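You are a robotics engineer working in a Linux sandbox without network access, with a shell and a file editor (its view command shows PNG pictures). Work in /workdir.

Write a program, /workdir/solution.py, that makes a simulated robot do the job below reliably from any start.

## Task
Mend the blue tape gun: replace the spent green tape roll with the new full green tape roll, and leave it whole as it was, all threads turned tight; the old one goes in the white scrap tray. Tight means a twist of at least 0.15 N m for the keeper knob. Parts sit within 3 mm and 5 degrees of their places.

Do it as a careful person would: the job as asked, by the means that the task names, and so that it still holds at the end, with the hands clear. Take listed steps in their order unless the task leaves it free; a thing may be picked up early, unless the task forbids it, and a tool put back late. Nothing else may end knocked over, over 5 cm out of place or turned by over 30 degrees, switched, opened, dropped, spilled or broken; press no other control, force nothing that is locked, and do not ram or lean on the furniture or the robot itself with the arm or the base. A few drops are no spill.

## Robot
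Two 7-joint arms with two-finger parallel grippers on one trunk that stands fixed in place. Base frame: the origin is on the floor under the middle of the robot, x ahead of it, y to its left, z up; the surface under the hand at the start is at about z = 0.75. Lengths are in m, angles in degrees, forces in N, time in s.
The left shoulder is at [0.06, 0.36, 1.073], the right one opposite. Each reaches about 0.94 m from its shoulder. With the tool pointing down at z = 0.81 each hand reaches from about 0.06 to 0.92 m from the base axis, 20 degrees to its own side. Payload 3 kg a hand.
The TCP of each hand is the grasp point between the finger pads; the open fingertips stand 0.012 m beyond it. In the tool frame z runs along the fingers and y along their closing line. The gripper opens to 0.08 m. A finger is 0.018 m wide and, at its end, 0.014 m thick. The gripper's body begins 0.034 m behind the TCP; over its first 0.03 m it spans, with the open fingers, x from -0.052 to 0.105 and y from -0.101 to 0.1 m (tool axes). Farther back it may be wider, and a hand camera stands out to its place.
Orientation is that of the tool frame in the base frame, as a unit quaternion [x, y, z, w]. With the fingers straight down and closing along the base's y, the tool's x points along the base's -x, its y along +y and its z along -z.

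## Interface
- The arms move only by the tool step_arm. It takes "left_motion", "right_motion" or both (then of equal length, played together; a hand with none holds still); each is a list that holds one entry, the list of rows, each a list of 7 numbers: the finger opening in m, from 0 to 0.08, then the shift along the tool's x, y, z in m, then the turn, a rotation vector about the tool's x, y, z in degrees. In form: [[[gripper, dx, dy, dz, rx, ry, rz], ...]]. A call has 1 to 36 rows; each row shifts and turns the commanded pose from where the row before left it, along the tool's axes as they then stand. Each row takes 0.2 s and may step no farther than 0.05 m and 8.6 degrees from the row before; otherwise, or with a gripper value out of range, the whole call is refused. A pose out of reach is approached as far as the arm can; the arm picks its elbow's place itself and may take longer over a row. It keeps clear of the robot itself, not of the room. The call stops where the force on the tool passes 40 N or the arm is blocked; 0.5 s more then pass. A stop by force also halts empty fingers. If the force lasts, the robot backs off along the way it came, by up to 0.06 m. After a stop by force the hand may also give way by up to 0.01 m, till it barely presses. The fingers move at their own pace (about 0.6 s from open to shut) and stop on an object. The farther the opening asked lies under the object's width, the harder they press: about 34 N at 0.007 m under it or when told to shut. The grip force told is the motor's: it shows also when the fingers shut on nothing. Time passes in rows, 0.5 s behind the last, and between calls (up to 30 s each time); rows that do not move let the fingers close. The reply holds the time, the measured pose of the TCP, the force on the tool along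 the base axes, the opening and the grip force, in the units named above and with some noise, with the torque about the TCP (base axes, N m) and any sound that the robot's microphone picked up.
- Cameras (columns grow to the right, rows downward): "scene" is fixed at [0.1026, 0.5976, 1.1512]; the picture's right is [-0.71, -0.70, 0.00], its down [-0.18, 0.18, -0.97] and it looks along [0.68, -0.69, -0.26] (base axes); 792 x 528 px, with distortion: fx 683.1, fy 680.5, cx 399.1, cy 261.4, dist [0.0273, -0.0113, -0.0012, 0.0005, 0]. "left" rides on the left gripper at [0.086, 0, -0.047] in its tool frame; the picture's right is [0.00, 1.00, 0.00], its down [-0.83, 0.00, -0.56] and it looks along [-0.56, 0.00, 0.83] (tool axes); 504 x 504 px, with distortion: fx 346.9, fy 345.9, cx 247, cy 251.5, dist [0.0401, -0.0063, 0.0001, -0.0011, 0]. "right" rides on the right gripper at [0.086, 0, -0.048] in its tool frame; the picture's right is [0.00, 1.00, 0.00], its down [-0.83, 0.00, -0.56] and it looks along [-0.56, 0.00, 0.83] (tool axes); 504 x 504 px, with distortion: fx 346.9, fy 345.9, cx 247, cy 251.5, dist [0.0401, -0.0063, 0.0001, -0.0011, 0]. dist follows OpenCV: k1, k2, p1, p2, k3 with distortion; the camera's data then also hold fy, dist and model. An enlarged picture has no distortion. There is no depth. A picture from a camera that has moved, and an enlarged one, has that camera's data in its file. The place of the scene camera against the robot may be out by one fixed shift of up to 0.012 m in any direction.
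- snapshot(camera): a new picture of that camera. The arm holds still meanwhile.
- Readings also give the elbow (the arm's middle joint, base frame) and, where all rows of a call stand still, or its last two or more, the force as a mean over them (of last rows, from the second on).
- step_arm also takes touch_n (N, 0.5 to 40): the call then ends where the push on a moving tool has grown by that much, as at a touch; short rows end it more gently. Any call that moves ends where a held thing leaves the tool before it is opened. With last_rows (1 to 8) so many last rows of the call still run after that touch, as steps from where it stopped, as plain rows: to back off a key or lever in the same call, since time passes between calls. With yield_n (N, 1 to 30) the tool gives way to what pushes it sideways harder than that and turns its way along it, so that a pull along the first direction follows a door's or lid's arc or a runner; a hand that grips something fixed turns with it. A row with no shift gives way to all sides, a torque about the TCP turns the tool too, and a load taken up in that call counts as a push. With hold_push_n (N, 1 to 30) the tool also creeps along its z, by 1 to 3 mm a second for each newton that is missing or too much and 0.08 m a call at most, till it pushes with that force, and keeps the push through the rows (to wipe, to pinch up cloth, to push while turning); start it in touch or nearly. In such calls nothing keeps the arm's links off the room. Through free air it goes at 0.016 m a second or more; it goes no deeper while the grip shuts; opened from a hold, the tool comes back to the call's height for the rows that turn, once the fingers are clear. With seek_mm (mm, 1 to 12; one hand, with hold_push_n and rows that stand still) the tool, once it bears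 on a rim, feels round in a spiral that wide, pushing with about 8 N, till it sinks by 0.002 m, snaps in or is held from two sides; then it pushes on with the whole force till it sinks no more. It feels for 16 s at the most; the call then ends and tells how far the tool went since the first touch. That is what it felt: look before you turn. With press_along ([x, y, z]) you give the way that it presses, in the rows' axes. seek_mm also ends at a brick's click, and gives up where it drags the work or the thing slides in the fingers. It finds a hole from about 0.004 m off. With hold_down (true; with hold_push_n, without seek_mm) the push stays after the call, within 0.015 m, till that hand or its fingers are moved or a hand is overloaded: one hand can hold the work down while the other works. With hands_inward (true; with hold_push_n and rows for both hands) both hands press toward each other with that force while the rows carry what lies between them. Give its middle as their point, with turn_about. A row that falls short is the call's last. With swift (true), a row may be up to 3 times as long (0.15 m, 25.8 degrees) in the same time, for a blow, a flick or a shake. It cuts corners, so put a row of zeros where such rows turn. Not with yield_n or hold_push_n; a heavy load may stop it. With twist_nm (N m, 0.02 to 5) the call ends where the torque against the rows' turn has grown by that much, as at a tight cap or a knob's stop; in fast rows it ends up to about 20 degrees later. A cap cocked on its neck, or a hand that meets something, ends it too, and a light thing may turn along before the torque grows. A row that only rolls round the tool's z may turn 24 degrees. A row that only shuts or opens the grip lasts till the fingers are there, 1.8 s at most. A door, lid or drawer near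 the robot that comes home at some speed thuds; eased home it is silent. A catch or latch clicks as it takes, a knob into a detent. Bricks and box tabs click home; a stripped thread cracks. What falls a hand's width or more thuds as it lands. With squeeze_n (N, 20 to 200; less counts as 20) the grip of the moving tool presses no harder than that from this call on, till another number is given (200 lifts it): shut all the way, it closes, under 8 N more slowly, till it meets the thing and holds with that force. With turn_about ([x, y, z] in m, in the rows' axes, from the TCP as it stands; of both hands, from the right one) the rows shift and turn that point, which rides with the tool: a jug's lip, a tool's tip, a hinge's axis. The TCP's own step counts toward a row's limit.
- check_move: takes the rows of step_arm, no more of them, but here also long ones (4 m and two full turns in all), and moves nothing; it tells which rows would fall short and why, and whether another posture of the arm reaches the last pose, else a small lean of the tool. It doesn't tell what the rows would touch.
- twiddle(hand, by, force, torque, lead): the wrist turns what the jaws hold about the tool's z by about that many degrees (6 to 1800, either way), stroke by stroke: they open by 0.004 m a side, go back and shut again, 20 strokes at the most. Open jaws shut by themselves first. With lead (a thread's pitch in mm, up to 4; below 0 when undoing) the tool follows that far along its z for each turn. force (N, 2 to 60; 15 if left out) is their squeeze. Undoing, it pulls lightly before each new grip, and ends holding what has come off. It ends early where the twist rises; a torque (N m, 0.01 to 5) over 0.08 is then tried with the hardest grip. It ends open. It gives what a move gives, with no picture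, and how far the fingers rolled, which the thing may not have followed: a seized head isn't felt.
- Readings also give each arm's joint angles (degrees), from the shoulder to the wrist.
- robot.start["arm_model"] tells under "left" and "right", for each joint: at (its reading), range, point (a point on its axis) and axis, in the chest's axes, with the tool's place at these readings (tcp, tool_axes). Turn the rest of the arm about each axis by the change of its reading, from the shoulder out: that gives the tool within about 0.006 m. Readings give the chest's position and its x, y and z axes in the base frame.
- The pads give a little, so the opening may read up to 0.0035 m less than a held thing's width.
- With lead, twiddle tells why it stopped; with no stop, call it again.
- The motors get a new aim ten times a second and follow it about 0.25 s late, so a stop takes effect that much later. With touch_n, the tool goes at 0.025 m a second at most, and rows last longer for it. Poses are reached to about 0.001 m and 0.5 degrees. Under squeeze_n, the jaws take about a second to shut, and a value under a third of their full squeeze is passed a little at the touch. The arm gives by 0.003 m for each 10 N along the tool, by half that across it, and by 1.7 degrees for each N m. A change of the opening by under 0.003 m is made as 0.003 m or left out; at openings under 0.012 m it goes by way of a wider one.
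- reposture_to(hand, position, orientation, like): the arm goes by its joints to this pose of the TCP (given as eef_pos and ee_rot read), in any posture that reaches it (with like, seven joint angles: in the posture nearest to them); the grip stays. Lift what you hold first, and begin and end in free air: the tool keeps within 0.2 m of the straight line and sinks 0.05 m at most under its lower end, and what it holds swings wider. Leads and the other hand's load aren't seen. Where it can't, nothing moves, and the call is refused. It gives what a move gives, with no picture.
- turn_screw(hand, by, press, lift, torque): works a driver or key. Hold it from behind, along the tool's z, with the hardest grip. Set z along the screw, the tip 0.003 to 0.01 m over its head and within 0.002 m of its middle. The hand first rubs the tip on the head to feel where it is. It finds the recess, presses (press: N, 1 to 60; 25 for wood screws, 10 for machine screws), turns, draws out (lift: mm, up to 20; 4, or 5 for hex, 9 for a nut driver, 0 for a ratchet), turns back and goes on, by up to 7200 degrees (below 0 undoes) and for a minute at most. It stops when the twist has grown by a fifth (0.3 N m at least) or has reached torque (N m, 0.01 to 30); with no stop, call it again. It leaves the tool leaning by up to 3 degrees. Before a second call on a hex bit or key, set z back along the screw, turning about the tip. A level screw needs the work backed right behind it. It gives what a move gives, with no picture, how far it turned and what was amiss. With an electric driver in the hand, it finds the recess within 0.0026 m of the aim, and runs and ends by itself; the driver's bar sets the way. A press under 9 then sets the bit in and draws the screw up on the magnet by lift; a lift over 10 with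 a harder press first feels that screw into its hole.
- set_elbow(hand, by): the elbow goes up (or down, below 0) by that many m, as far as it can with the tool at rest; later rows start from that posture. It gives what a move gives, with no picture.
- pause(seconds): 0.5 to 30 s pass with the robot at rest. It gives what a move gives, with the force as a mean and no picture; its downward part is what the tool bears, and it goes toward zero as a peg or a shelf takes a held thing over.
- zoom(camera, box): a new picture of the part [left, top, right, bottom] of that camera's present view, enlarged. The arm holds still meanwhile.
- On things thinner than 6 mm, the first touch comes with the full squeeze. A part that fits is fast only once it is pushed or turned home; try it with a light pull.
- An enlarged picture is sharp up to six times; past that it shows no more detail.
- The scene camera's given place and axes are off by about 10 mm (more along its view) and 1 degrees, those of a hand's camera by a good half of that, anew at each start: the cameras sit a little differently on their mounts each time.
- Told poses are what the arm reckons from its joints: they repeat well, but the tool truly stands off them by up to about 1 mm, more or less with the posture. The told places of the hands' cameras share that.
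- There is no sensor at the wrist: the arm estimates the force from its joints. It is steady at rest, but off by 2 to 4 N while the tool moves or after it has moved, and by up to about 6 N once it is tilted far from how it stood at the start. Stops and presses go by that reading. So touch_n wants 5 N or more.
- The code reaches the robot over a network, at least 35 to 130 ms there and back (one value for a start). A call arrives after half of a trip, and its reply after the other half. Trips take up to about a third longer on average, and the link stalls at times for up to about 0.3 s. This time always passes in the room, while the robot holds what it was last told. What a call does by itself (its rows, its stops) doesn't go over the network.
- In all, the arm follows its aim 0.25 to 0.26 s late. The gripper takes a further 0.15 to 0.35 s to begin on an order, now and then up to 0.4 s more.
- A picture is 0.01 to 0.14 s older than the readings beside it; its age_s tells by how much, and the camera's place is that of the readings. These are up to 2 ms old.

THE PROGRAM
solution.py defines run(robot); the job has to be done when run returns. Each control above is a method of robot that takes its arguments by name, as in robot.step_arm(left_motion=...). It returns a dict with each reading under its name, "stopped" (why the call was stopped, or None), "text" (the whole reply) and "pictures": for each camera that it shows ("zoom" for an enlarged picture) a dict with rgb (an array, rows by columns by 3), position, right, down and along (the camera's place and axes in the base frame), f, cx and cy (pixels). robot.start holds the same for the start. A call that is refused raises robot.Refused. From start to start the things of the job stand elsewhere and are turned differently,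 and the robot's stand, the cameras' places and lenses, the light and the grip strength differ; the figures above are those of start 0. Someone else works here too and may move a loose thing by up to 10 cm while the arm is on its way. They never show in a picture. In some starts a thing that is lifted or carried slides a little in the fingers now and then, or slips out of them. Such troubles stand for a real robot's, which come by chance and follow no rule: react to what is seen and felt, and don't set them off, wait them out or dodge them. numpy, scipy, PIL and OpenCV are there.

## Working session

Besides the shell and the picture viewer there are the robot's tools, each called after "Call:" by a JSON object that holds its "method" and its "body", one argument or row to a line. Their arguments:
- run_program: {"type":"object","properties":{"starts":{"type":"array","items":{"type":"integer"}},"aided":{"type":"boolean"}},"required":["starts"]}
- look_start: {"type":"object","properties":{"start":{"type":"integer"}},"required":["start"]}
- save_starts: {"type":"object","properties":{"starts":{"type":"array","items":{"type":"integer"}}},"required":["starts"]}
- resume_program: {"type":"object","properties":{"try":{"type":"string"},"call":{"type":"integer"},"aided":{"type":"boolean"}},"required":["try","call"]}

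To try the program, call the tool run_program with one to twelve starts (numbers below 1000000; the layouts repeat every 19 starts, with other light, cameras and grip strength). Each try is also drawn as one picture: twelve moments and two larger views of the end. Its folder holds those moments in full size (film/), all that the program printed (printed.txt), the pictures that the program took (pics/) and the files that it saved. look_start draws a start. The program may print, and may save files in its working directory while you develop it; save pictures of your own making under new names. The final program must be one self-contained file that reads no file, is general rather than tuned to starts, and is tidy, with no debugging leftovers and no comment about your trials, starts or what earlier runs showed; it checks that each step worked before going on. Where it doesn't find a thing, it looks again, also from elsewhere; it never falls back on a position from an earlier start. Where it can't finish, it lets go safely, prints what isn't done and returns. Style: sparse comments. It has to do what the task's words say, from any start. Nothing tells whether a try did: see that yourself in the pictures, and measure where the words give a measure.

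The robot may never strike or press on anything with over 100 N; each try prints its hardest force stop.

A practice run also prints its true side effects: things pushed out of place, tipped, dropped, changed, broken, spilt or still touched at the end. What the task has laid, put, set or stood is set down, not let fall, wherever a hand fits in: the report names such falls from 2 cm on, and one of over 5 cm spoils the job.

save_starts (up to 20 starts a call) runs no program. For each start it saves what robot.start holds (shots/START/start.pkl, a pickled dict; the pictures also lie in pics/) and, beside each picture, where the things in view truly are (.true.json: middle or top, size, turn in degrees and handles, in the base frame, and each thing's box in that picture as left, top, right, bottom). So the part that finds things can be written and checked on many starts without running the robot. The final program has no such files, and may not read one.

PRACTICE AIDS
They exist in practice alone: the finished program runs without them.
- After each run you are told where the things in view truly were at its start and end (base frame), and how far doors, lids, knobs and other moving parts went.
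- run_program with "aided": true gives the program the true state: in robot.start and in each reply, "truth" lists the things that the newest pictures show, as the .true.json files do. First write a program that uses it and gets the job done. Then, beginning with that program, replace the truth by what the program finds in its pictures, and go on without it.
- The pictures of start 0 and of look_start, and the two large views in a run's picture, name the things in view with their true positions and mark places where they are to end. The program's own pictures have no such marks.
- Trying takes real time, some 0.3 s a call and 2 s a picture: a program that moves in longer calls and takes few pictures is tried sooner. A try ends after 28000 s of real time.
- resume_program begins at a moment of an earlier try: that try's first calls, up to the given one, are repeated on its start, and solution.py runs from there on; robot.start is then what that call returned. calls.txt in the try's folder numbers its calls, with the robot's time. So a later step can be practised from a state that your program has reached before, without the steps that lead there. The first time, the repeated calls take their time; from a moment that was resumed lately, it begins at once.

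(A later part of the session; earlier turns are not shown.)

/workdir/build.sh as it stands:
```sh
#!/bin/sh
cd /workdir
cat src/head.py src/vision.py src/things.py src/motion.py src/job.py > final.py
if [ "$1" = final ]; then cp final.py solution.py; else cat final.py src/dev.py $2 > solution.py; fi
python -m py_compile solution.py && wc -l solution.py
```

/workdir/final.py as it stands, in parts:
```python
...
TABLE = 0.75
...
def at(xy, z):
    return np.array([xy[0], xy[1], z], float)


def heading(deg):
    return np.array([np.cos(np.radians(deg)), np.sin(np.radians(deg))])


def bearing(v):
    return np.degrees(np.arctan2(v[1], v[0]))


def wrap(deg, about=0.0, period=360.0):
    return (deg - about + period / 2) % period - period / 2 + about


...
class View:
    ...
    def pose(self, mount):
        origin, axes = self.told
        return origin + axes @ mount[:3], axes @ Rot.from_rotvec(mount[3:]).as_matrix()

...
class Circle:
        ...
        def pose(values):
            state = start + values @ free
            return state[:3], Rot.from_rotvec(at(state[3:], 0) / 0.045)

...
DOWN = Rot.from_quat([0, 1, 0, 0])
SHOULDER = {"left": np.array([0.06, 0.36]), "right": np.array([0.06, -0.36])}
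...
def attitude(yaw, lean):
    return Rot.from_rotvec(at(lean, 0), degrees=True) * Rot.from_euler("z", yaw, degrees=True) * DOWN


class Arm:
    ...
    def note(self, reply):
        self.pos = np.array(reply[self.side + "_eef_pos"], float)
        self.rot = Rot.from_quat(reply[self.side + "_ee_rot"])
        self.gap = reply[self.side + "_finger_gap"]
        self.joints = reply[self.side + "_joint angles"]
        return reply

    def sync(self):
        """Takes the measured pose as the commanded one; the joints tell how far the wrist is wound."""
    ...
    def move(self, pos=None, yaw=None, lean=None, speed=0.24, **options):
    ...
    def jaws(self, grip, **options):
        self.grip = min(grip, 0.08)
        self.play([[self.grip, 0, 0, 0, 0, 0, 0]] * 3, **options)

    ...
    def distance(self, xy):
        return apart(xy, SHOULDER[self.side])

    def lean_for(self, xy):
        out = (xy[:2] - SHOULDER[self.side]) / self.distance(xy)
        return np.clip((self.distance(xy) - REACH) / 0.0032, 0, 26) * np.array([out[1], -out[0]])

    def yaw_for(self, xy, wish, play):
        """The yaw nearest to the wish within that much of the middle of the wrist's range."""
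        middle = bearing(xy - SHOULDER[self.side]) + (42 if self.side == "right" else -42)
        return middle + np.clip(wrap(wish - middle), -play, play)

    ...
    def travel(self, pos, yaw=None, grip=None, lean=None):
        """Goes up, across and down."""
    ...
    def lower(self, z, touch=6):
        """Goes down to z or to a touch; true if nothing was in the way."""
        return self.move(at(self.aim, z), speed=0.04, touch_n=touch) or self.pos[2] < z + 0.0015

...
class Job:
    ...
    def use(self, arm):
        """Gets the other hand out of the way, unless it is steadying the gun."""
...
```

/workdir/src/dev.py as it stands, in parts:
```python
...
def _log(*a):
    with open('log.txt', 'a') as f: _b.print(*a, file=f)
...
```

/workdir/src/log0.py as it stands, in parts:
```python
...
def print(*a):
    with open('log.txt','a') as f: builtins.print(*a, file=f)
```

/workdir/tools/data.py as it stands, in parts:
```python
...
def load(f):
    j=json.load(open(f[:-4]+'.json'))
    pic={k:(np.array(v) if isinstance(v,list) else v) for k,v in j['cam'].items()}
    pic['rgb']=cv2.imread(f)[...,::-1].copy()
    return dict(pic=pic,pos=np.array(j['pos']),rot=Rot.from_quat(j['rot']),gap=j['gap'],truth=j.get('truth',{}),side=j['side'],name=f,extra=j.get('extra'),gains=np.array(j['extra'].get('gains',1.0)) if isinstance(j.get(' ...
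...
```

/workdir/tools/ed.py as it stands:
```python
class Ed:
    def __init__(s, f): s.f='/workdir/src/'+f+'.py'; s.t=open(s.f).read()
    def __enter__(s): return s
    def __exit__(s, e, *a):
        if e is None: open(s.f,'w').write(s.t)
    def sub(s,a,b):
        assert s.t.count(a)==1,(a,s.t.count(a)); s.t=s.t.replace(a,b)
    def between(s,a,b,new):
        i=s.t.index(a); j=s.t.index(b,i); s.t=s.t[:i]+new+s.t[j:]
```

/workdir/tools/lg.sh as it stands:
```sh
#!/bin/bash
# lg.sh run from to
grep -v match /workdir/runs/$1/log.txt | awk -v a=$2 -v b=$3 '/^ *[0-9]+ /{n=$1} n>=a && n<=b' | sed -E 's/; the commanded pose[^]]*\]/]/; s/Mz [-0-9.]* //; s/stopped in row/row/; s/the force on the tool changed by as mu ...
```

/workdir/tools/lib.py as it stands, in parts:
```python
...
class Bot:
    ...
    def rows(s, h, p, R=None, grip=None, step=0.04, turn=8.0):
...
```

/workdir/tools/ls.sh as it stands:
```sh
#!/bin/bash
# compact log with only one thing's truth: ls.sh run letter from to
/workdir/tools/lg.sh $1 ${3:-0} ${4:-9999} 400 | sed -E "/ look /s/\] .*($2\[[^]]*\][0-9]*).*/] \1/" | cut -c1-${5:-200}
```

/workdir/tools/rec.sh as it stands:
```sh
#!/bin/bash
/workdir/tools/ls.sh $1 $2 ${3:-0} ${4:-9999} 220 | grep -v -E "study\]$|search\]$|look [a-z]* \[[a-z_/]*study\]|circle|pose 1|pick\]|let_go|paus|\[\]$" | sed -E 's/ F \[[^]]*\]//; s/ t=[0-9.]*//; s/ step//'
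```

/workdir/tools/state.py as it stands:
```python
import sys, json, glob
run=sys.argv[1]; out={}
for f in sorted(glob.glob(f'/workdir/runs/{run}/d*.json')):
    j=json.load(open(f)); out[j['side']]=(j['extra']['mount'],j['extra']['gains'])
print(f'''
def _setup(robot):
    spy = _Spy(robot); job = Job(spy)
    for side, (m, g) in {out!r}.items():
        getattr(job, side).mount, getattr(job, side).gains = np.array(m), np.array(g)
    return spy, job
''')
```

Call:
{"method": "resume_program", "body": {
  "try": "016_start45",
  "call": 75,
  "aided": true
}}

```text
start 45: the program crashed; ended at 394 s after 88 calls; force stops 0; side effects: rg old was dropped, not set down; picture: runs/021_start45/film.png
truly, at the start (base frame, m): blue tape gun middle [0.655, -0.132, 0.792], turned -89.0 degrees; full green tape roll middle [0.762, 0.247, 0.774], turned 145.0 degrees; keeper knob middle [0.618, -0.2, 0.822], turned -89.0 degrees; spent green tape roll middle [0.618, -0.2, 0.787], turned -89.0 degrees; white scrap tray top [0.566, -0.391, 0.754], turned -75.0 degrees; white scrap tray middle [0.566, -0.391, 0.767], turned -75.0 degrees; ball of used tape middle [0.528, 0.085, 0.762], turned 10.0 degrees; marker pen middle [0.515, -0.03, 0.759], turned -86.0 degrees; ball of used tape middle [0.502, 0.235, 0.762], turned -90.0 degrees; ball of used tape middle [0.582, 0.175, 0.762], turned -40.0 degrees; empty tape core middle [0.538, 0.34, 0.774], turned -50.0 degrees
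truly, at the end (base frame, m): blue tape gun middle [0.652, -0.137, 0.792], turned -91.0 degrees; full green tape roll middle [0.762, 0.247, 0.774], turned 145.0 degrees; keeper knob middle [0.408, -0.245, 0.76], turned -150.0 degrees; spent green tape roll middle [0.465, -0.034, 0.774], turned 27.0 degrees; white scrap tray top [0.566, -0.391, 0.754], turned -75.0 degrees; marker pen middle [0.518, -0.03, 0.759], turned -86.0 degrees; ball of used tape middle [0.528, 0.085, 0.762], turned 10.0 degrees; empty tape core middle [0.538, 0.34, 0.774], turned -50.0 degrees; ball of used tape middle [0.502, 0.235, 0.762], turned -90.0 degrees; ball of used tape middle [0.582, 0.175, 0.762], turned -40.0 degrees; half used brown tape roll middle [0.547, 0.595, 0.774], turned -90.0 degrees; white scrap tray middle [0.566, -0.391, 0.767], turned -75.0 degrees
truly, parts that move: tape turns from 0 (shut) to 75 (open) degrees: 0 at the start, 0 to 0 on the way, 0 at the end; tape turns from 0 (shut) to 75 (open) degrees: 0 at the start, 0 to 0 on the way, 0 at the end; tape turns from 0 (shut) to 75 (open) degrees: 0 at the start, 0 to 0 on the way, 0 at the end; tape turns from 0 (shut) to 75 (open) degrees: 0 at the start, 0 to 0 on the way, 0 at the end; tape turns from 0 (shut) to 75 (open) degrees: 0 at the start, 0 to 0 on the way, 0 at the end; tape turns from 0 (shut) to 75 (open) degrees: 0 at the start, 0 to 0 on the way, 0 at the end; tape turns from 0 (shut) to 75 (open) degrees: 0 at the start, 0 to 0 on the way, 0 at the end; tape turns from 0 (shut) to 75 (open) degrees: 0 at the start, 0 to 0 on the way, 0 at the end
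Traceback (most recent call last):
  File "solution.py", line 1175, in run
    job.pick(R, SPENT, job.seen[SPENT], yaw=job.forward + 90); job.carry(R, tray); job.set_down(R, TRAY_Z)
                                                                                   ~~~~~~~~~~~~^^^^^^^^^^^
  File "solution.py", line 785, in set_down
    standing = floor + arm.load.height + arm.offset[2]
                       ^^^^^^^^^^^^^^^
AttributeError: 'NoneType' object has no attribute 'height'
```

```bash
cd /workdir && tools/ls.sh 021_start45 S 9 99 200 | sed -E 's/ t=[0-9.]*//; s/ step//' | grep -v -E "0.0503|look right \[study\]|study\]$"
```

```text
 9 look right [search] S[.572 -.393 .778]0
 10 r [ 0.495 -0.3921 0.9994] F [ 0.8 -0.6 2. ] gap 0.0202 0.0 [study/search]
 11 look right [study/search] S[.572 -.393 .778]0
 pose 1 0.0413 [ 0.5723 -0.3932 0.7792] slant 3 way -10 share 0.75 score 0.0514
 pose 3 0.0413 [ 0.5719 -0.3928 0.7802] slant 4 way -16 share 0.76 score 0.226
=== DROP 0.11940113136356471
 18 r [ 0.533 -0.391 0.9018] F [ 0. -0.2 2.5] gap 0.02 0.1 [pick]
 19 look right [pick] S[.572 -.393 .778]0
 circle red [ 0.5722 -0.3929 0.8032] share 0.74 slant 0.0
 20 r [ 0.5334 -0.3916 0.8369] F [0.2 0.7 1.9] gap 0.02 0.2 [pick]
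 21 look right [pick] S[.572 -.393 .778]0
 circle red [ 0.5724 -0.3927 0.8027] share 0.45 slant 0.0
 circle red [ 0.5737 -0.3739 0.7974] share 0.19 slant 8.0
 circle red [ 0.5751 -0.395 0.8024] share 0.31 slant 4.6
 circle red [ 0.5723 -0.3911 0.7978] share 0.26 slant 6.6
 circle red [ 0.5724 -0.3928 0.8027] share 0.45 slant 0.1
 circle red [ 0.5732 -0.3759 0.7938] share 0.23 slant 10.0
 circle red [ 0.5735 -0.3809 0.7943] share 0.25 slant 7.7
 22 r [ 0.5334 -0.3918 0.8371] F [0.3 0.5 1.4] gap 0.02 0.0 [pick]
 23 r [ 0.5333 -0.3912 0.7971] F [0.8 1.3 3.3] gap 0.02 0.1 {'touch_n': 6} [pick]
 24 r [ 0.5334 -0.3911 0.7973] F [1. 1.4 3.5] gap 0.0042 22.0 [pick]
 25 r [ 0.5333 -0.3905 0.8849] F [ 0.6 -0.3 -2.3] gap 0.0042 22.0 [pick]
 26 r [ 0.5563 -0.2703 0.8844] F [-0.8 -0.6 1.8] gap 0.0042 22.1 [carry]
 27 r [ 0.5257 -0.386 0.8846] F [1.2 0.8 1.1] gap 0.0162 0.0 []
 28 r [ 0.5259 -0.3862 0.8844] F [1. 0.8 1.5] gap 0.0202 0.1 [let_go]
 29 r paus [ 0.5259 -0.3862 0.8844] F [0.9 0.8 1.6] gap 0.0202 0.1 {'seconds': 1.0} []
 30 r [ 0.4957 -0.3869 0.9999] F [-1.4 1.3 -0.2] gap 0.0202 0.1 [study/search]
 31 look right [study/search] S[.594 -.275 .797]67
 pose 1 0.0413 [ 0.5733 -0.2874 0.8273] slant 65 way 84 share 0.88 score 0.165
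 pose 3 0.0413 [ 0.5919 -0.2761 0.7993] slant 68 way 77 share 0.95 score 0.637
 38 r [ 0.5874 -0.3009 0.8842] F [-0.9 0.7 0.9] gap 0.076 0.0 [tip_over]
 39 r [ 0.5875 -0.3008 0.8782] F [-0.9 1.3 2.6] gap 0.076 0.2 [tip_over]
 40 r [ 0.5903 -0.2865 0.8301] F [ 0.3 -0.1 2.5] gap 0.076 0.1 {'touch_n': 6} [tip_over]
 41 r [ 0.5903 -0.2865 0.8302] F [ 0.1 -0.2 2.4] gap 0.0485 21.6 [tip_over]
 42 r [ 0.587 -0.3 0.8777] F [-1. 2.3 -2. ] gap 0.0485 21.5 {'touch_n': 12} [tip_over]
 43 r [ 0.587 -0.3006 0.8843] F [-0.8 1.7 -1.5] gap 0.0485 21.7 [tip_over]
 44 r [ 0.5873 -0.3002 0.9494] F [ 0.2 1.8 -0.8] gap 0.0485 21.7 [tip_over]
 45 r [ 0.3793 -0.1095 0.9493] F [0.9 1. 2.2] gap 0.0483 22.2 [tip_over]
 46 r [ 0.3805 -0.1084 0.935 ] F [0.1 0.9 3.3] gap 0.0483 21.4 ['right hand out of reach, approached as far as the arm can: row 3 (row 3: joint 4, 6 at its end (1 is at the shoulder); sho
 47 r [ 0.3815 -0.1069 0.9275] F [-0.1 0.7 2.8] gap 0.0483 21.3 {'touch_n': 6} ['right hand out of reach, approached as far as the arm can: row 2 (row 2: joint 4, 6 at its end (1 is at th
 48 r [ 0.3815 -0.1069 0.9275] F [0. 0.7 3.1] gap 0.08 0.1 [tip_over]
 49 r [ 0.3619 -0.1227 0.9587] F [-0.2 1.2 1.2] gap 0.08 0.1 [tip_over]
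 50 r [ 0.3309 -0.1138 0.9808] F [ 1.2 -2.3 2.1] gap 0.08 0.0 ['right hand out of reach, approached as far as the arm can: row 10 (row 10: joint 5, 6 at its end (1 is at the shoulder); sh
 51 look right [study/search] S[.465 -.034 .774]180
 pose 1 0.0413 [ 0.4602 -0.0355 0.7803] slant 4 way -5 share 0.89 score 0.087
 52 r [ 0.3338 -0.1134 0.9781] F [ 0.1 -2.4 1.4] gap 0.08 0.1 ['right hand out of reach, approached as far as the arm can: row 2 (row 2: joint 5, 6 at its end (1 is at the shoulder); shor
 54 r [ 0.3359 -0.1105 0.977 ] F [ 0.7 -1.8 1.3] gap 0.08 0.2 ['right hand out of reach, approached as far as the arm can: row 1 (row 1: joint 5, 6 at its end (1 is at the shoulder); shor
 56 r [ 0.3433 -0.1101 0.9727] F [-0.4 0.1 2.7] gap 0.08 0.0 ['right hand out of reach, approached as far as the arm can: row 3 (row 3: joint 5, 6 at its end (1 is at the shoulder); short
 pose 3 0.0413 [ 0.4625 -0.0349 0.7761] slant 5 way 6 share 0.89 score 0.272
=== DROP 0.06
 58 r [ 0.3512 -0.1021 0.9652] F [-0.7 0.5 1.1] gap 0.0195 0.0 ['right hand out of reach, approached as far as the arm can: row 3 (row 3: joint 5, 6 at its end (1 is at the shoulder); sho
 59 look right [pick] S[.465 -.034 .774]180
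 circle red [ 0.466 -0.0341 0.7963] share 0.50 slant 0.0
 60 r [ 0.3567 -0.0976 0.9601] F [-0.8 1.4 0.8] gap 0.0195 0.1 ['right hand out of reach, approached as far as the arm can: row 3 (row 3: joint 5, 6 at its end (1 is at the shoulder); sho
 61 look right [pick] S[.465 -.034 .774]180
 circle red [ 0.4657 -0.0345 0.7966] share 0.54 slant 0.0
 62 r [ 0.3661 -0.0881 0.9609] F [0.2 2.3 0.6] gap 0.0195 0.1 ['right hand out of reach, approached as far as the arm can: row 1 (row 1: joint 5, 6 at its end (1 is at the shoulder); shor
pick failed
 63 r [ 0.3678 -0.0867 0.9621] F [-0.1 2.3 1.9] gap 0.0195 0.2 ['right hand out of reach, approached as far as the arm can: row 1 (row 1: joint 5, 6 at its end (1 is at the shoulder); sho
 64 look right [study/search] S[.465 -.034 .774]180
 pose 1 0.0413 [ 0.46 -0.0364 0.7804] slant 4 way 18 share 0.87 score 0.106
 65 r [ 0.3695 -0.0865 0.9635] F [0.2 2.3 1.2] gap 0.0798 0.0 ['right hand out of reach, approached as far as the arm can: row 2 (row 2: joint 5, 6 at its end (1 is at the shoulder); shor
 67 r [ 0.3735 -0.0765 0.9613] F [-0.1 2.2 1.8] gap 0.0798 0.0 ['right hand out of reach, approached as far as the arm can: row 3 (row 3: joint 5, 6 at its end (1 is at the shoulder); sho
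 69 r [ 0.3777 -0.0775 0.9625] F [-1.5 1.5 1.3] gap 0.0798 0.2 ['right hand out of reach, approached as far as the arm can: row 2 (row 2: joint 5, 6 at its end (1 is at the shoulder); sho
 pose 3 0.0413 [ 0.4629 -0.0352 0.7763] slant 4 way 15 share 0.88 score 0.318
=== DROP 0.1644011313635647
 71 r [ 0.3797 -0.0754 0.9609] F [-0.4 -0.7 0.8] gap 0.0198 0.0 ['right hand out of reach, approached as far as the arm can: row 2 (row 2: joint 5, 6 at its end (1 is at the shoulder); sh
 72 look right [pick] S[.465 -.034 .774]180
 circle red [ 0.4644 -0.0348 0.7982] share 0.49 slant 0.0
 circle red [ 0.4656 -0.0342 0.7962] share 0.47 slant 0.4
 circle red [ 0.4646 -0.0348 0.7978] share 0.53 slant 0.5
 circle red [ 0.4642 -0.035 0.7983] share 0.43 slant 1.0
 circle red [ 0.4645 -0.0348 0.7978] share 0.41 slant 1.1
 circle red [ 0.4623 -0.0327 0.7952] share 0.28 slant 7.4
 circle red [ 0.4644 -0.0348 0.7982] share 0.49 slant 0.1
 73 r [ 0.3828 -0.072 0.9572] F [-0.2 -0.2 2. ] gap 0.0198 0.1 ['right hand out of reach, approached as far as the arm can: row 3 (row 3: joint 5, 6 at its end (1 is at the shoulder); sho
 74 look right [pick] S[.465 -.034 .774]180
 circle red [ 0.4649 -0.0346 0.7973] share 0.54 slant 0.0
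 75 r [ 0.392 -0.0638 0.9582] F [-0.8 0.3 1.9] gap 0.0198 0.0 ['right hand out of reach, approached as far as the arm can: row 1 (row 1: joint 5, 6 at its end (1 is at the shoulder); shor
pick failed
 76 r [ 0.3913 -0.0634 0.9612] F [-0.4 0.4 1.8] gap 0.0198 0.1 ['right hand out of reach, approached as far as the arm can: row 2 (row 2: joint 5, 6 at its end (1 is at the shoulder); sho
 77 look right [study/search] S[.465 -.034 .774]180
 pose 1 0.0413 [ 0.4632 -0.0352 0.7751] slant 4 way 2 share 0.87 score 0.109
 78 r [ 0.3929 -0.0644 0.9622] F [-0.7 1.8 1.6] gap 0.0795 0.1 ['right hand out of reach, approached as far as the arm can: row 3 (row 3: joint 5, 6 at its end (1 is at the shoulder); sho
 80 r [ 0.3938 -0.0631 0.9634] F [-1.1 1.2 1.3] gap 0.0795 0.1 ['right hand out of reach, approached as far as the arm can: row 2 (row 2: joint 5, 6 at its end (1 is at the shoulder); sho
 82 r [ 0.3956 -0.0638 0.9634] F [-0.2 1.3 0. ] gap 0.0795 0.1 ['right hand out of reach, approached as far as the arm can: row 2 (row 2: joint 5, 6 at its end (1 is at the shoulder); sho
 pose 3 0.0413 [ 0.4625 -0.0354 0.7777] slant 3 way 26 share 0.87 score 0.32
 84 r [ 0.3969 -0.0628 0.9619] F [1. 0.3 0.9] gap 0.0197 0.1 ['right hand out of reach, approached as far as the arm can: row 2 (row 2: joint 5, 6 at its end (1 is at the shoulder); short
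 85 look right [pick] S[.465 -.034 .774]180
 circle red [ 0.4647 -0.0349 0.7978] share 0.56 slant 0.0
 86 r [ 0.3986 -0.0606 0.9589] F [0. 2.6 1.5] gap 0.0197 0.0 ['right hand out of reach, approached as far as the arm can: row 2 (row 2: joint 5, 6 at its end (1 is at the shoulder); short
 87 look right [pick] S[.465 -.034 .774]180
 circle red [ 0.4648 -0.0349 0.7974] share 0.55 slant 0.0
 88 r [ 0.4118 -0.0484 0.9569] F [0.8 2. 1.6] gap 0.0197 0.1 ['right hand out of reach, approached as far as the arm can: row 1 (row 1: joint 5, 6 at its end (1 is at the shoulder); short
```

```bash
cd /workdir && cat > exp/d0.py <<'E'
def run(robot):
    spy, job = _setup(robot); R = job.right
    _log('joints', R.joints, R.yaw, R.lean)
    r = robot.reposture_to(hand='right', position=[0.45, -0.2, 1.03], orientation=[0, 1, 0, 0], like=[12.5, -12.5, 7.1, 132.6, 1.8, 59.9, 18.6])
    _log(r['text']); R.note(r); R.sync(); _log(R.yaw, R.lean)
    job.steadied = False
    for arm in (R, job.left):
      job.use(arm)
      for spot in ((0.38, -0.12), (0.42, 0.0), (0.5, -0.05)):
        spot = np.array(spot)
        arm.travel(at(spot, 0.95), arm.yaw_for(spot, 0, 0))
        out = bearing(spot - SHOULDER[arm.side]); line = ''
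        for d in range(0, 360, 30):
          for yaw in (out + d + 90, out + d - 90):
            yaw = arm.yaw_for(spot, yaw, 180); rows = []; p0, r0 = arm.aim, attitude(arm.yaw, arm.lean)
            for p, y, l in ((arm.aim, (arm.yaw + yaw) / 2, (0, 0)), (arm.aim, yaw, (0, 0)), (at(spot + 0.035 * heading(out + d), 0.95), yaw, 42 * heading(out + d + 90)), (at(spot + 0.035 * heading(out + d), 0.815), yaw, 42 * heading(out + d + 90))):
                r1 = attitude(y, l); rows.append([0.05, *map(float, r0.inv().apply(p - p0)), *map(float, (r0.inv() * r1).as_rotvec(degrees=True))]); p0, r0 = p, r1
            c = robot.check_move(**{arm.side + '_motion': [rows]})
            if d in (0, 180) and spot[0] < 0.4 and arm is R: _log(d, {k: v for k, v in c.items() if not k.startswith(('left', 'right', 'chest'))})
            line += f" {d}/{yaw - out:.0f}:{'X' if 'short' in c['text'] and 'no row' not in c['text'].lower() else 'ok'}"
        _log(arm.side, spot, line)
E
python tools/state.py 016_start45 > exp/d.py; cat exp/d0.py >> exp/d.py; ./build.sh dev exp/d.py
python - <<'E'
import pickle
s=pickle.load(open('/workdir/shots/0/start.pkl','rb'))
for side in ('left','right'):
    m=s['arm_model'][side]
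    print(side,[j['range'] for j in (m['joints'] if 'joints' in m else m)])
E
grep -m3 "gap 0.004" runs/016_start45/log.txt | cut -c1-120
```

```text
1176 solution.py
 66 r step t=266.4 [ 0.5726 -0.2036  0.8044] F [-0.3  2.1  1.8] Mz 0.01 gap 0.0042 22.0   [scrap_spent_roll/pick]
 67 r step t=268.4 [ 0.5726 -0.2039  0.884 ] F [-0.3  2.6 -2.2] Mz -0.13 gap 0.0042 21.9   [scrap_spent_roll/pick]
 68 r step t=270.8 [ 0.5239 -0.3624  0.8845] F [-0.7  1.8  0.9] Mz 0.09 gap 0.0042 22.4   [scrap_spent_roll/carry]Traceback (most recent call last):
  File "<stdin>", line 5, in <module>
TypeError: string indices must be integers, not 'str'
```

Call:
{"method": "resume_program", "body": {
  "try": "021_start45",
  "call": 125,
  "aided": true
}}

```text
start 45: the program ran to its end; ended at 399 s after 152 calls; force stops 0; side effects: rg old was dropped, not set down; picture: runs/022_start45/film.png
truly, at the start (base frame, m): blue tape gun middle [0.655, -0.132, 0.792], turned -89.0 degrees; full green tape roll middle [0.762, 0.247, 0.774], turned 145.0 degrees; keeper knob middle [0.618, -0.2, 0.822], turned -89.0 degrees; spent green tape roll middle [0.618, -0.2, 0.787], turned -89.0 degrees; white scrap tray top [0.566, -0.391, 0.754], turned -75.0 degrees; white scrap tray middle [0.566, -0.391, 0.767], turned -75.0 degrees; ball of used tape middle [0.528, 0.085, 0.762], turned 10.0 degrees; marker pen middle [0.515, -0.03, 0.759], turned -86.0 degrees; ball of used tape middle [0.502, 0.235, 0.762], turned -90.0 degrees; ball of used tape middle [0.582, 0.175, 0.762], turned -40.0 degrees; empty tape core middle [0.538, 0.34, 0.774], turned -50.0 degrees
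truly, at the end (base frame, m): blue tape gun middle [0.652, -0.137, 0.792], turned -91.0 degrees; full green tape roll middle [0.762, 0.247, 0.774], turned 145.0 degrees; keeper knob middle [0.408, -0.245, 0.76], turned -150.0 degrees; spent green tape roll middle [0.465, -0.034, 0.774], turned 27.0 degrees; white scrap tray top [0.566, -0.391, 0.754], turned -75.0 degrees; marker pen middle [0.518, -0.03, 0.759], turned -86.0 degrees; ball of used tape middle [0.528, 0.085, 0.762], turned 10.0 degrees; ball of used tape middle [0.582, 0.175, 0.762], turned -40.0 degrees; white scrap tray middle [0.566, -0.391, 0.767], turned -75.0 degrees; ball of used tape middle [0.502, 0.235, 0.762], turned -90.0 degrees; tape gun middle [0.881, -0.071, 0.78], turned -48.0 degrees; empty tape core middle [0.538, 0.34, 0.774], turned -50.0 degrees; tape middle [0.878, -0.202, 0.782], turned to 0.0 degrees (shut 0.0, open 75.0)
truly, parts that move: tape turns from 0 (shut) to 75 (open) degrees: 0 at the start, 0 to 0 on the way, 0 at the end; tape gun brake nut turns from 0 (shut) to 180 (open) degrees: 0 at the start, 0 to 0 on the way, 0 at the end; tape gun hub turns from 0 (shut) to 360 (open) degrees: -0 at the start, -0 to -0 on the way, -0 at the end; tape gun guide turns from 0 (shut) to 45 (open) degrees: -0 at the start, -0 to -0 on the way, -0 at the end; tape turns from 0 (shut) to 75 (open) degrees: 0 at the start, 0 to 0 on the way, 0 at the end; tape turns from 0 (shut) to 75 (open) degrees: 0 at the start, 0 to 0 on the way, 0 at the end; tape turns from 0 (shut) to 75 (open) degrees: 0 at the start, 0 to 0 on the way, 0 at the end; tape gun roller turns from 0 (shut) to 360 (open) degrees: -0 at the start, -0 to -0 on the way, -0 at the end
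```

```bash
cd /workdir && grep -v -E "^ *[0-9]+ [lr] step" runs/022_start45/log.txt | cut -c1-700; python - <<'E'
import pickle
s=pickle.load(open('/workdir/shots/0/start.pkl','rb'))
m=s['arm_model']['right']; print({k:(v['range'] if isinstance(v,dict) and 'range' in v else '') for k,v in m.items()})
m=s['arm_model']['left']; print({k:(v['range'] if isinstance(v,dict) and 'range' in v else '') for k,v in m.items()})
E
```

```text
joints [-90.2, 8.7, 138.4, 138.1, 164.6, -32.8, -99.6] -20.734034936684395 [ 10.5012 -12.9136]
t: 369.1
left_eef_pos: [0.4798, 0.3802, 1.0495]
left_ee_rot: [0.0, 1.0, 0.0, 0.001]
left_contact_force: [1.0, -0.1, -0.3]
left_wrist_torque: [0.0, 0.31, -0.03]
left_finger_gap: 0.0795
left_finger_force: 0.0
left_joint angles: [14.1, -21.5, -16.1, 143.8, -7.0, 57.0, 2.8]
left_elbow: [0.0251, 0.3921, 1.3961]
right_eef_pos: [0.45, -0.2008, 1.0296]
right_ee_rot: [-0.001, 1.0, 0.001, 0.002]
right_contact_force: [0.8, 0.7, 1.8]
right_wrist_torque: [-0.11, 0.0, 0.11]
right_finger_gap: 0.08
right_finger_force: 0.1
right_joint angles: [6.9, -19.7, 14.9, 145.5, 6.2, 53.6, 17.3]
right_elbow: [0.026, -0.3428, 1.3972]
chest position: [0.0, -0.0003, 1.0731]
chest axes: [[1.0, 0.0, 0.0], [0.0, 1.0, 0.0], [0.0, 0.0, 1.0]]
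0.11459152082900914 [ 0.1148 -0.2291]
0 {'stopped': None, 'text': 'every row is in reach', 'every row is in reach': '', 'truth': [{'name': 'blue tape gun', 'centre': [0.652, -0.137, 0.792], 'size': [0.275, 0.162, 0.084], 'yaw': -91.0, 'tilt': 0, 'foot_top_z': [0.75, 0.834]}, {'name': 'full green tape roll', 'centre': [0.762, 0.247, 0.774], 'size': [0.101, 0.101, 0.048], 'yaw': 145.0, 'tilt': 0, 'foot_top_z': [0.75, 0.798]}, {'name': 'keeper knob', 'centre': [0.408, -0.245, 0.76], 'size': [0.088, 0.088, 0.021], 'yaw': -150.0, 'tilt': 0, 'foot_top_z': [0.75, 0.771]}, {'name': 'spent green tape roll', 'centre': [0.465, -0.034, 0.774], 'size': [0.083, 0.083, 0.048], 'yaw': 27.0, 'tilt': 180, 'foot_top_z': [0.75, 0.798]}, {'name': 'm
0 {'stopped': None, 'text': 'every row is in reach', 'every row is in reach': '', 'truth': [{'name': 'blue tape gun', 'centre': [0.652, -0.137, 0.792], 'size': [0.275, 0.162, 0.084], 'yaw': -91.0, 'tilt': 0, 'foot_top_z': [0.75, 0.834]}, {'name': 'full green tape roll', 'centre': [0.762, 0.247, 0.774], 'size': [0.101, 0.101, 0.048], 'yaw': 145.0, 'tilt': 0, 'foot_top_z': [0.75, 0.798]}, {'name': 'keeper knob', 'centre': [0.408, -0.245, 0.76], 'size': [0.088, 0.088, 0.021], 'yaw': -150.0, 'tilt': 0, 'foot_top_z': [0.75, 0.771]}, {'name': 'spent green tape roll', 'centre': [0.465, -0.034, 0.774], 'size': [0.083, 0.083, 0.048], 'yaw': 27.0, 'tilt': 180, 'foot_top_z': [0.75, 0.798]}, {'name': 'm
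180 {'stopped': None, 'text': 'every row is in reach', 'every row is in reach': '', 'truth': [{'name': 'blue tape gun', 'centre': [0.652, -0.137, 0.792], 'size': [0.275, 0.162, 0.084], 'yaw': -91.0, 'tilt': 0, 'foot_top_z': [0.75, 0.834]}, {'name': 'full green tape roll', 'centre': [0.762, 0.247, 0.774], 'size': [0.101, 0.101, 0.048], 'yaw': 145.0, 'tilt': 0, 'foot_top_z': [0.75, 0.798]}, {'name': 'keeper knob', 'centre': [0.408, -0.245, 0.76], 'size': [0.088, 0.088, 0.021], 'yaw': -150.0, 'tilt': 0, 'foot_top_z': [0.75, 0.771]}, {'name': 'spent green tape roll', 'centre': [0.465, -0.034, 0.774], 'size': [0.083, 0.083, 0.048], 'yaw': 27.0, 'tilt': 180, 'foot_top_z': [0.75, 0.798]}, {'name': 
180 {'stopped': None, 'text': 'every row is in reach', 'every row is in reach': '', 'truth': [{'name': 'blue tape gun', 'centre': [0.652, -0.137, 0.792], 'size': [0.275, 0.162, 0.084], 'yaw': -91.0, 'tilt': 0, 'foot_top_z': [0.75, 0.834]}, {'name': 'full green tape roll', 'centre': [0.762, 0.247, 0.774], 'size': [0.101, 0.101, 0.048], 'yaw': 145.0, 'tilt': 0, 'foot_top_z': [0.75, 0.798]}, {'name': 'keeper knob', 'centre': [0.408, -0.245, 0.76], 'size': [0.088, 0.088, 0.021], 'yaw': -150.0, 'tilt': 0, 'foot_top_z': [0.75, 0.771]}, {'name': 'spent green tape roll', 'centre': [0.465, -0.034, 0.774], 'size': [0.083, 0.083, 0.048], 'yaw': 27.0, 'tilt': 180, 'foot_top_z': [0.75, 0.798]}, {'name': 
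right [ 0.38 -0.12]  0/90:ok 0/-90:ok 30/120:ok 30/-60:ok 60/150:ok 60/-30:ok 90/180:ok 90/0:ok 120/210:ok 120/30:ok 150/-120:ok 150/60:ok 180/-90:ok 180/90:ok 210/-60:ok 210/120:ok 240/-30:ok 240/150:ok 270/0:ok 270/180:ok 300/30:ok 300/210:ok 330/60:ok 330/-120:ok
right [0.42 0.  ]  0/90:ok 0/-90:ok 30/120:ok 30/-60:ok 60/150:ok 60/-30:ok 90/180:ok 90/0:ok 120/210:ok 120/30:ok 150/-120:ok 150/60:ok 180/-90:ok 180/90:ok 210/-60:ok 210/120:ok 240/-30:ok 240/150:ok 270/0:ok 270/180:ok 300/30:ok 300/210:ok 330/60:ok 330/-120:ok
right [ 0.5  -0.05]  0/90:ok 0/-90:ok 30/120:ok 30/-60:ok 60/150:ok 60/-30:ok 90/180:ok 90/0:ok 120/210:ok 120/30:ok 150/-120:ok 150/60:ok 180/-90:ok 180/90:ok 210/-60:ok 210/120:ok 240/-30:ok 240/150:ok 270/0:ok 270/180:ok 300/30:ok 300/210:ok 330/60:ok 330/-120:ok
left [ 0.38 -0.12]  0/90:ok 0/-90:ok 30/120:ok 30/-60:ok 60/-210:ok 60/-30:ok 90/-180:ok 90/0:ok 120/-150:ok 120/30:ok 150/-120:ok 150/60:ok 180/-90:ok 180/90:ok 210/-60:ok 210/120:ok 240/-30:ok 240/-210:ok 270/0:ok 270/-180:ok 300/30:ok 300/-150:ok 330/60:X 330/-120:X
left [0.42 0.  ]  0/90:ok 0/-90:ok 30/120:ok 30/-60:ok 60/-210:ok 60/-30:ok 90/-180:ok 90/0:ok 120/-150:ok 120/30:ok 150/-120:ok 150/60:ok 180/-90:ok 180/90:ok 210/-60:ok 210/120:ok 240/-30:ok 240/-210:ok 270/0:ok 270/-180:ok 300/30:ok 300/-150:ok 330/60:ok 330/-120:ok
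left [ 0.5  -0.05]  0/90:ok 0/-90:ok 30/120:ok 30/-60:ok 60/-210:ok 60/-30:ok 90/-180:ok 90/0:ok 120/-150:ok 120/30:ok 150/-120:ok 150/60:ok 180/-90:ok 180/90:ok 210/-60:ok 210/120:ok 240/-30:ok 240/-210:ok 270/0:ok 270/-180:ok 300/30:ok 300/-150:ok 330/60:ok 330/-120:ok
{'at': '', 'range': '', 'point': '', 'axis': '', 'slides': '', 'tcp': '', 'tool_axes': ''}
{'at': '', 'range': '', 'point': '', 'axis': '', 'slides': '', 'tcp': '', 'tool_axes': ''}
```

```bash
cd /workdir && python - <<'E'
import pickle,sys
sys.path.insert(0,'tools')
s=pickle.load(open('/workdir/shots/0/start.pkl','rb'))
for k in ('left','right'): print(k,s['arm_model'][k]['range'])
from ed import Ed
with Ed('dev') as e:
    e.sub("r[h + '_finger_force'], o or ''","r[h + '_finger_force'], 'J' + ','.join('%.0f' % v for v in r[h + '_joint angles']), o or ''")
E
grep -h "out of reach" runs/0{08,09,10,16}_*/log.txt | sed -E 's/F \[[^]]*\].*(row [0-9]+: [^(]*).*\] (\[[a-z_/]*\])$/\1 \2/' | cut -c1-150 | head -20
cat > exp/d0.py <<'E'
def run(robot):
    spy, job = _setup(robot); R = job.right
    job.steadied = False
    for arm in (R, job.left):
      job.use(arm)
      for spot in ((0.38, -0.12), (0.45, 0.0)):
        spot = np.array(spot); out = bearing(spot - SHOULDER[arm.side])
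        for d in (0, 60, 90, -60, -90):
            r = robot.reposture_to(hand=arm.side, position=[0.5, -0.2 if arm is R else 0.2, 1.0], orientation=[0, 1, 0, 0], like=[12.5, -12.5, 7.1, 132.6, 1.8, 59.9, 18.6]); arm.note(r); arm.sync()
            _log('==', arm.side, spot, d)
            yaw = wrap(out + d + 90, arm.yaw_for(spot, 0, 0), 180)
            arm.move(at(spot + 0.035 * heading(out + d), 0.95), yaw, 42 * heading(out + d + 90))
            arm.move(at(arm.aim, 0.87))
            arm.move(at(arm.aim, 0.95), lean=(0, 0))
E
python tools/state.py 016_start45 > exp/d.py; cat exp/d0.py >> exp/d.py; ./build.sh dev exp/d.py
```

```text
left [[-164.0, 164.0], [-99.0, 99.0], [-164.0, 164.0], [6.0, 174.0], [-164.0, 164.0], [-33.0, 179.0], [-209.0, 119.0]]
right [[-164.0, 164.0], [-99.0, 99.0], [-164.0, 164.0], [6.0, 174.0], [-164.0, 164.0], [-33.0, 179.0], [-209.0, 119.0]]
   !! None ['right hand out of reach, approached as far as the arm can: row 16 (row 16: the arm is stretched; short by 0.039 m and 4.0 degrees)', "rig
   !! None ['right hand out of reach, approached as far as the arm can: row 1 (row 1: the arm is stretched; short by 0.012 m and 0.0 degrees)', "right
   !! None ['right hand out of reach, approached as far as the arm can: row 1 (row 1: the arm is stretched; short by 0.005 m and 0.0 degrees)', "right
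   !! None ['right hand out of reach, approached as far as the arm can: row 1 (row 1: the arm is stretched; short by 0.006 m and 0.0 degrees)', "right
   !! None ['right hand out of reach, approached as far as the arm can: row 1 (row 1: the arm is stretched; short by 0.013 m and 0.0 degrees)', "right
   !! None ['right hand out of reach, approached as far as the arm can: row 1 (row 1: the arm is stretched; short by 0.011 m and 0.0 degrees)', "right
   !! None ['right hand out of reach, approached as far as the arm can: row 1 (row 1: the arm is stretched; short by 0.013 m and 0.0 degrees)', "right
   !! None ['right hand out of reach, approached as far as the arm can: row 1 (row 1: the arm is stretched; short by 0.011 m and 0.0 degrees)', "right
   !! None ['right hand out of reach, approached as far as the arm can: row 1 (row 1: the arm is stretched; short by 0.005 m and 0.0 degrees)', "right
   !! None ['right hand out of reach, approached as far as the arm can: row 1 (row 1: the arm is stretched; short by 0.012 m and 0.0 degrees)', "right
   !! None ['right hand out of reach, approached as far as the arm can: row 2 (row 2: the arm is stretched; short by 0.01 m and 0.0 degrees)', "right 
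   !! None ['right hand out of reach, approached as far as the arm can: row 17 (row 17: the arm is stretched; short by 0.043 m and 4.0 degrees)', "rig
   !! None ['right hand out of reach, approached as far as the arm can: row 1 (row 1: the arm is stretched; short by 0.011 m and 0.0 degrees)', "right
   !! None ['right hand out of reach, approached as far as the arm can: row 1 (row 1: the arm is stretched; short by 0.004 m and 0.0 degrees)', "right
   !! None ['right hand out of reach, approached as far as the arm can: row 1 (row 1: the arm is stretched; short by 0.005 m and 0.0 degrees)', "right
   !! None ['right hand out of reach, approached as far as the arm can: row 1 (row 1: the arm is stretched; short by 0.012 m and 0.0 degrees)', "right
   !! None ['right hand out of reach, approached as far as the arm can: row 1 (row 1: the arm is stretched; short by 0.011 m and 0.0 degrees)', "right
   !! None ['right hand out of reach, approached as far as the arm can: row 1 (row 1: the arm is stretched; short by 0.012 m and 0.0 degrees)', "right
   !! None ['right hand out of reach, approached as far as the arm can: row 1 (row 1: the arm is stretched; short by 0.011 m and 0.0 degrees)', "right
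   !! None ['right hand out of reach, approached as far as the arm can: row 1 (row 1: the arm is stretched; short by 0.005 m and 0.0 degrees)', "right
1169 solution.py
```

Call:
{"method": "resume_program", "body": {
  "try": "021_start45",
  "call": 125
}}

```text
start 45: the program ran to its end; ended at 561 s after 81 calls; force stops 0; side effects: rg old was dropped, not set down; picture: runs/023_start45/film.png
truly, at the start (base frame, m): blue tape gun middle [0.655, -0.132, 0.792], turned -89.0 degrees; full green tape roll middle [0.762, 0.247, 0.774], turned 145.0 degrees; keeper knob middle [0.618, -0.2, 0.822], turned -89.0 degrees; spent green tape roll middle [0.618, -0.2, 0.787], turned -89.0 degrees; white scrap tray top [0.566, -0.391, 0.754], turned -75.0 degrees; white scrap tray middle [0.566, -0.391, 0.767], turned -75.0 degrees; ball of used tape middle [0.528, 0.085, 0.762], turned 10.0 degrees; marker pen middle [0.515, -0.03, 0.759], turned -86.0 degrees; ball of used tape middle [0.502, 0.235, 0.762], turned -90.0 degrees; ball of used tape middle [0.582, 0.175, 0.762], turned -40.0 degrees; empty tape core middle [0.538, 0.34, 0.774], turned -50.0 degrees
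truly, at the end (base frame, m): blue tape gun middle [0.652, -0.137, 0.792], turned -91.0 degrees; full green tape roll middle [0.762, 0.247, 0.774], turned 145.0 degrees; keeper knob middle [0.408, -0.245, 0.76], turned -150.0 degrees; spent green tape roll middle [0.465, -0.034, 0.774], turned 27.0 degrees; white scrap tray top [0.566, -0.391, 0.754], turned -75.0 degrees; marker pen middle [0.518, -0.03, 0.759], turned -86.0 degrees; ball of used tape middle [0.528, 0.085, 0.762], turned 10.0 degrees; ball of used tape middle [0.582, 0.175, 0.762], turned -40.0 degrees; ball of used tape middle [0.502, 0.235, 0.762], turned -90.0 degrees; white scrap tray middle [0.566, -0.391, 0.767], turned -75.0 degrees; empty tape core middle [0.538, 0.34, 0.774], turned -50.0 degrees
truly, parts that move: tape turns from 0 (shut) to 75 (open) degrees: 0 at the start, 0 to 0 on the way, 0 at the end; tape turns from 0 (shut) to 75 (open) degrees: 0 at the start, 0 to 0 on the way, 0 at the end; tape turns from 0 (shut) to 75 (open) degrees: 0 at the start, 0 to 0 on the way, 0 at the end; tape turns from 0 (shut) to 75 (open) degrees: 0 at the start, 0 to 0 on the way, 0 at the end
```

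```bash
cd /workdir && sed -E 's/^ *[0-9]+ [lr] (step|repo) t=[0-9.]* \[[^]]*\] F.* (J[-0-9,]*)/\2/; s/ +\[\]$//; s/\[.(right|left) hand out of reach[^(]*\(/ OOR /' runs/023_start45/log.txt | cut -c1-70 | tr '\n' ' ' | sed 's/==/\n==/g' | sed -E 's/ +/ /g'
```

```text
== right [ 0.38 -0.12] 0 J19,16,19,116,-4,91,-86 J19,25,18,117,-6,82,-84 J17,-9,20,148,4,40,-93 
== right [ 0.38 -0.12] 60 J22,7,31,131,-31,79,64 J24,18,29,131,-38,73,71 J18,-12,24,151,7,40,28 
== right [ 0.38 -0.12] 90 J21,-5,36,146,-42,62,47 J21,9,35,144,-54,60,61 J23,-14,20,154,8,40,0 
== right [ 0.38 -0.12] -60 J12,6,9,131,28,78,-60 J16,16,6,132,29,68,-65 J21,-11,12,151,4,40,-37 
== right [ 0.38 -0.12] -90 J15,-5,2,146,44,64,-49 J15,7,3,145,49,55,-58 J20,-14,12,154,4,40,-8 
== right [0.45 0. ] 0 J24,41,25,80,-11,105,-82 J25,47,24,81,-13,97,-81 J14,13,30,122,-9,46,-84 
== right [0.45 0. ] 60 J35,27,25,102,-38,89,61 J36,35,23,103,-41,83,65 J13,11,33,126,-8,45,39 
== right [0.45 0. ] 90 J31,16,29,121,-51,70,46 J33,25,26,121,-58,67,54 J9,8,38,130,-7,44,9 
== right [0.45 0. ] -60 J14,26,18,104,23,82,-50 J14,34,17,104,22,74,-53 J26,10,13,126,-4,44,-30 
== right [0.45 0. ] -90 J19,14,9,122,43,65,-41 J16,23,12,122,44,57,-46 J33,7,6,129,-1,44,-3 J4,-31,-18,151,-11,60,-7 
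== left [ 0.38 -0.12] 0 J39,53,30,60,-18,114,-80 J40,58,28,62,-19,106,-80 J22,23,37,112,-18,51,-78 
== left [ 0.38 -0.12] 60 J23,35,26,92,17,84,-44 J24,42,24,93,15,76,-47 J35,17,19,116,-7,48,-28 
== left [ 0.38 -0.12] 90 J23,21,20,113,38,64,-36 J24,30,20,113,38,56,-40 J44,14,10,120,-3,46,-1 
== left [ 0.38 -0.12] -60 J47,36,27,90,-42,94,60 J49,43,25,90,-44,88,64 J20,21,41,116,-18,50,45 
== left [ 0.38 -0.12] -90 J41,24,34,111,-56,76,45 J43,33,30,111,-61,72,52 J15,20,47,119,-20,49,17 
== left [0.45 0. ] 0 J24,41,26,80,-12,105,-81 J24,47,25,82,-14,97,-81 J12,14,31,122,-10,46,-84 
== left [0.45 0. ] 60 J13,26,19,104,23,82,-50 J15,34,16,105,22,74,-54 J27,9,13,126,-3,45,-31 
== left [0.45 0. ] 90 J16,14,12,122,42,65,-41 J16,23,12,122,44,57,-47 J32,6,7,130,-1,44,-3 
== left [0.45 0. ] -60 J36,27,24,102,-37,89,60 J37,35,22,103,-40,83,65 J14,11,32,126,-8,45,39 
== left [0.45 0. ] -90 J31,16,29,121,-51,71,47 J33,26,26,120,-58,67,55 J9,8,38,130,-8,44,10 
```

```bash
cd /workdir && cat > /tmp/e6.py <<'E'
import sys; sys.path.insert(0,'/workdir/tools')
from ed import Ed
with Ed('job') as e:
    e.sub("min(pose.slant - 5, 35 if attempt < 2 else 15)","min(pose.slant - 5, 35 if attempt < 2 and arm.distance(pose.xy) > 0.55 else 15)")
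    e.between("            spot, yaw = self.roll_spot - 0.035","            arm.jaws(0.08)\n            arm.move(arm.aim + arm.rot",
"""            yaw = wrap(out + 90, arm.yaw_for(self.roll_spot, yaw, 60), 180)
            arm.travel(at(self.roll_spot, TABLE + 0.2), yaw, lean=42 * heading(out + 90))
            self.seen[roll] = arm.aim[:2]
            if arm.gap > 0.03:
                arm.move(at(arm.aim, TABLE + 0.13), speed=0.12)
                arm.lower(TABLE + 0.06)
""")
with Ed('motion') as e:
    e.sub("        opening, held = thick + 0.028, False\n","        opening, held, lean = thick + 0.028, False, lean + self.lean_for(pos)\n")
    e.between("        arrived = self.move(across","    def lower(",'''        goal = across, self.yaw if yaw is None else yaw, self.lean_for(pos) if lean is None else lean
        speed = 0.16 if self.load else 0.24
        arrived = self.move(*goal, speed) or self.untwist() and self.move(*goal, speed)
        return arrived and (across[2] == pos[2] or self.move(pos))

    def untwist(self):
        """Brings an arm whose wrist has flipped back to an easy posture; false if it hasn't flipped."""
        if abs(self.joints[4]) < 90 and self.joints[5] > 5:
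            return False
        self.move(at(self.aim, TABLE + 0.25))
        place = at(SHOULDER[self.side] * (1, 0.6) + (0.44, 0), TABLE + 0.3)
        self.note(self.robot.reposture_to(hand=self.side, position=place.tolist(), orientation=DOWN.as_quat().tolist(),
                                          like=[0, -10, 0, 135, 0, 60, 0]))
        self.sync()
        return True

''')
E
python /tmp/e6.py; python tools/state.py 016_start45 > exp/c.py; cat exp/c0.py >> exp/c.py; ./build.sh dev exp/c.py
```

```text
1194 solution.py
```

Call:
{"method": "resume_program", "body": {
  "try": "016_start45",
  "call": 75,
  "aided": true
}}

```text
start 45: the program ran to its end; ended at 902 s after 352 calls; force stops 0; side effects: none; picture: runs/024_start45/film.png
truly, at the start (base frame, m): blue tape gun middle [0.655, -0.132, 0.792], turned -89.0 degrees; full green tape roll middle [0.762, 0.247, 0.774], turned 145.0 degrees; keeper knob middle [0.618, -0.2, 0.822], turned -89.0 degrees; spent green tape roll middle [0.618, -0.2, 0.787], turned -89.0 degrees; white scrap tray top [0.566, -0.391, 0.754], turned -75.0 degrees; white scrap tray middle [0.566, -0.391, 0.767], turned -75.0 degrees; ball of used tape middle [0.528, 0.085, 0.762], turned 10.0 degrees; marker pen middle [0.515, -0.03, 0.759], turned -86.0 degrees; ball of used tape middle [0.502, 0.235, 0.762], turned -90.0 degrees; ball of used tape middle [0.582, 0.175, 0.762], turned -40.0 degrees; empty tape core middle [0.538, 0.34, 0.774], turned -50.0 degrees
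truly, at the end (base frame, m): blue tape gun middle [0.703, -0.147, 0.792], turned -104.0 degrees; full green tape roll middle [0.406, -0.088, 0.774], turned 24.0 degrees; keeper knob middle [0.408, -0.245, 0.76], turned -150.0 degrees; spent green tape roll middle [0.563, -0.394, 0.778], turned -82.0 degrees; white scrap tray top [0.561, -0.392, 0.754], turned -74.0 degrees; empty tape core middle [0.538, 0.34, 0.774], turned -50.0 degrees; marker pen middle [0.515, -0.03, 0.759], turned -86.0 degrees; ball of used tape middle [0.502, 0.235, 0.762], turned -90.0 degrees; white scrap tray middle [0.561, -0.392, 0.767], turned -74.0 degrees; half used brown tape roll middle [0.547, 0.595, 0.774], turned -90.0 degrees; ball of used tape middle [0.528, 0.085, 0.762], turned 10.0 degrees; tape middle [0.863, -0.17, 0.781], turned to 0.0 degrees (shut 0.0, open 75.0); tape middle [0.865, -0.158, 0.781], turned to 0.0 degrees (shut 0.0, open 75.0); tape middle [0.865, -0.182, 0.781], turned to 0.0 degrees (shut 0.0, open 75.0); ball of used tape middle [0.582, 0.175, 0.762], turned -40.0 degrees; tape middle [0.87, -0.147, 0.781], turned to 0.0 degrees (shut 0.0, open 75.0)
truly, parts that move: tape turns from 0 (shut) to 75 (open) degrees: 0 at the start, 0 to 0 on the way, 0 at the end; tape gun brake nut turns from 0 (shut) to 180 (open) degrees: 0 at the start, 0 to 0 on the way, 0 at the end; tape gun hub turns from 0 (shut) to 360 (open) degrees: -0 at the start, -0 to -0 on the way, -0 at the end; tape gun guide turns from 0 (shut) to 45 (open) degrees: -0 at the start, -0 to -0 on the way, -0 at the end; tape turns from 0 (shut) to 75 (open) degrees: 0 at the start, 0 to 0 on the way, 0 at the end; tape turns from 0 (shut) to 75 (open) degrees: 0 at the start, 0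 to 0 on the way, 0 at the end; tape turns from 0 (shut) to 75 (open) degrees: 0 at the start, 0 to 0 on the way, 0 at the end; tape gun roller turns from 0 (shut) to 360 (open) degrees: -0 at the start, -0 to -0 on the way, -0 at the end
```

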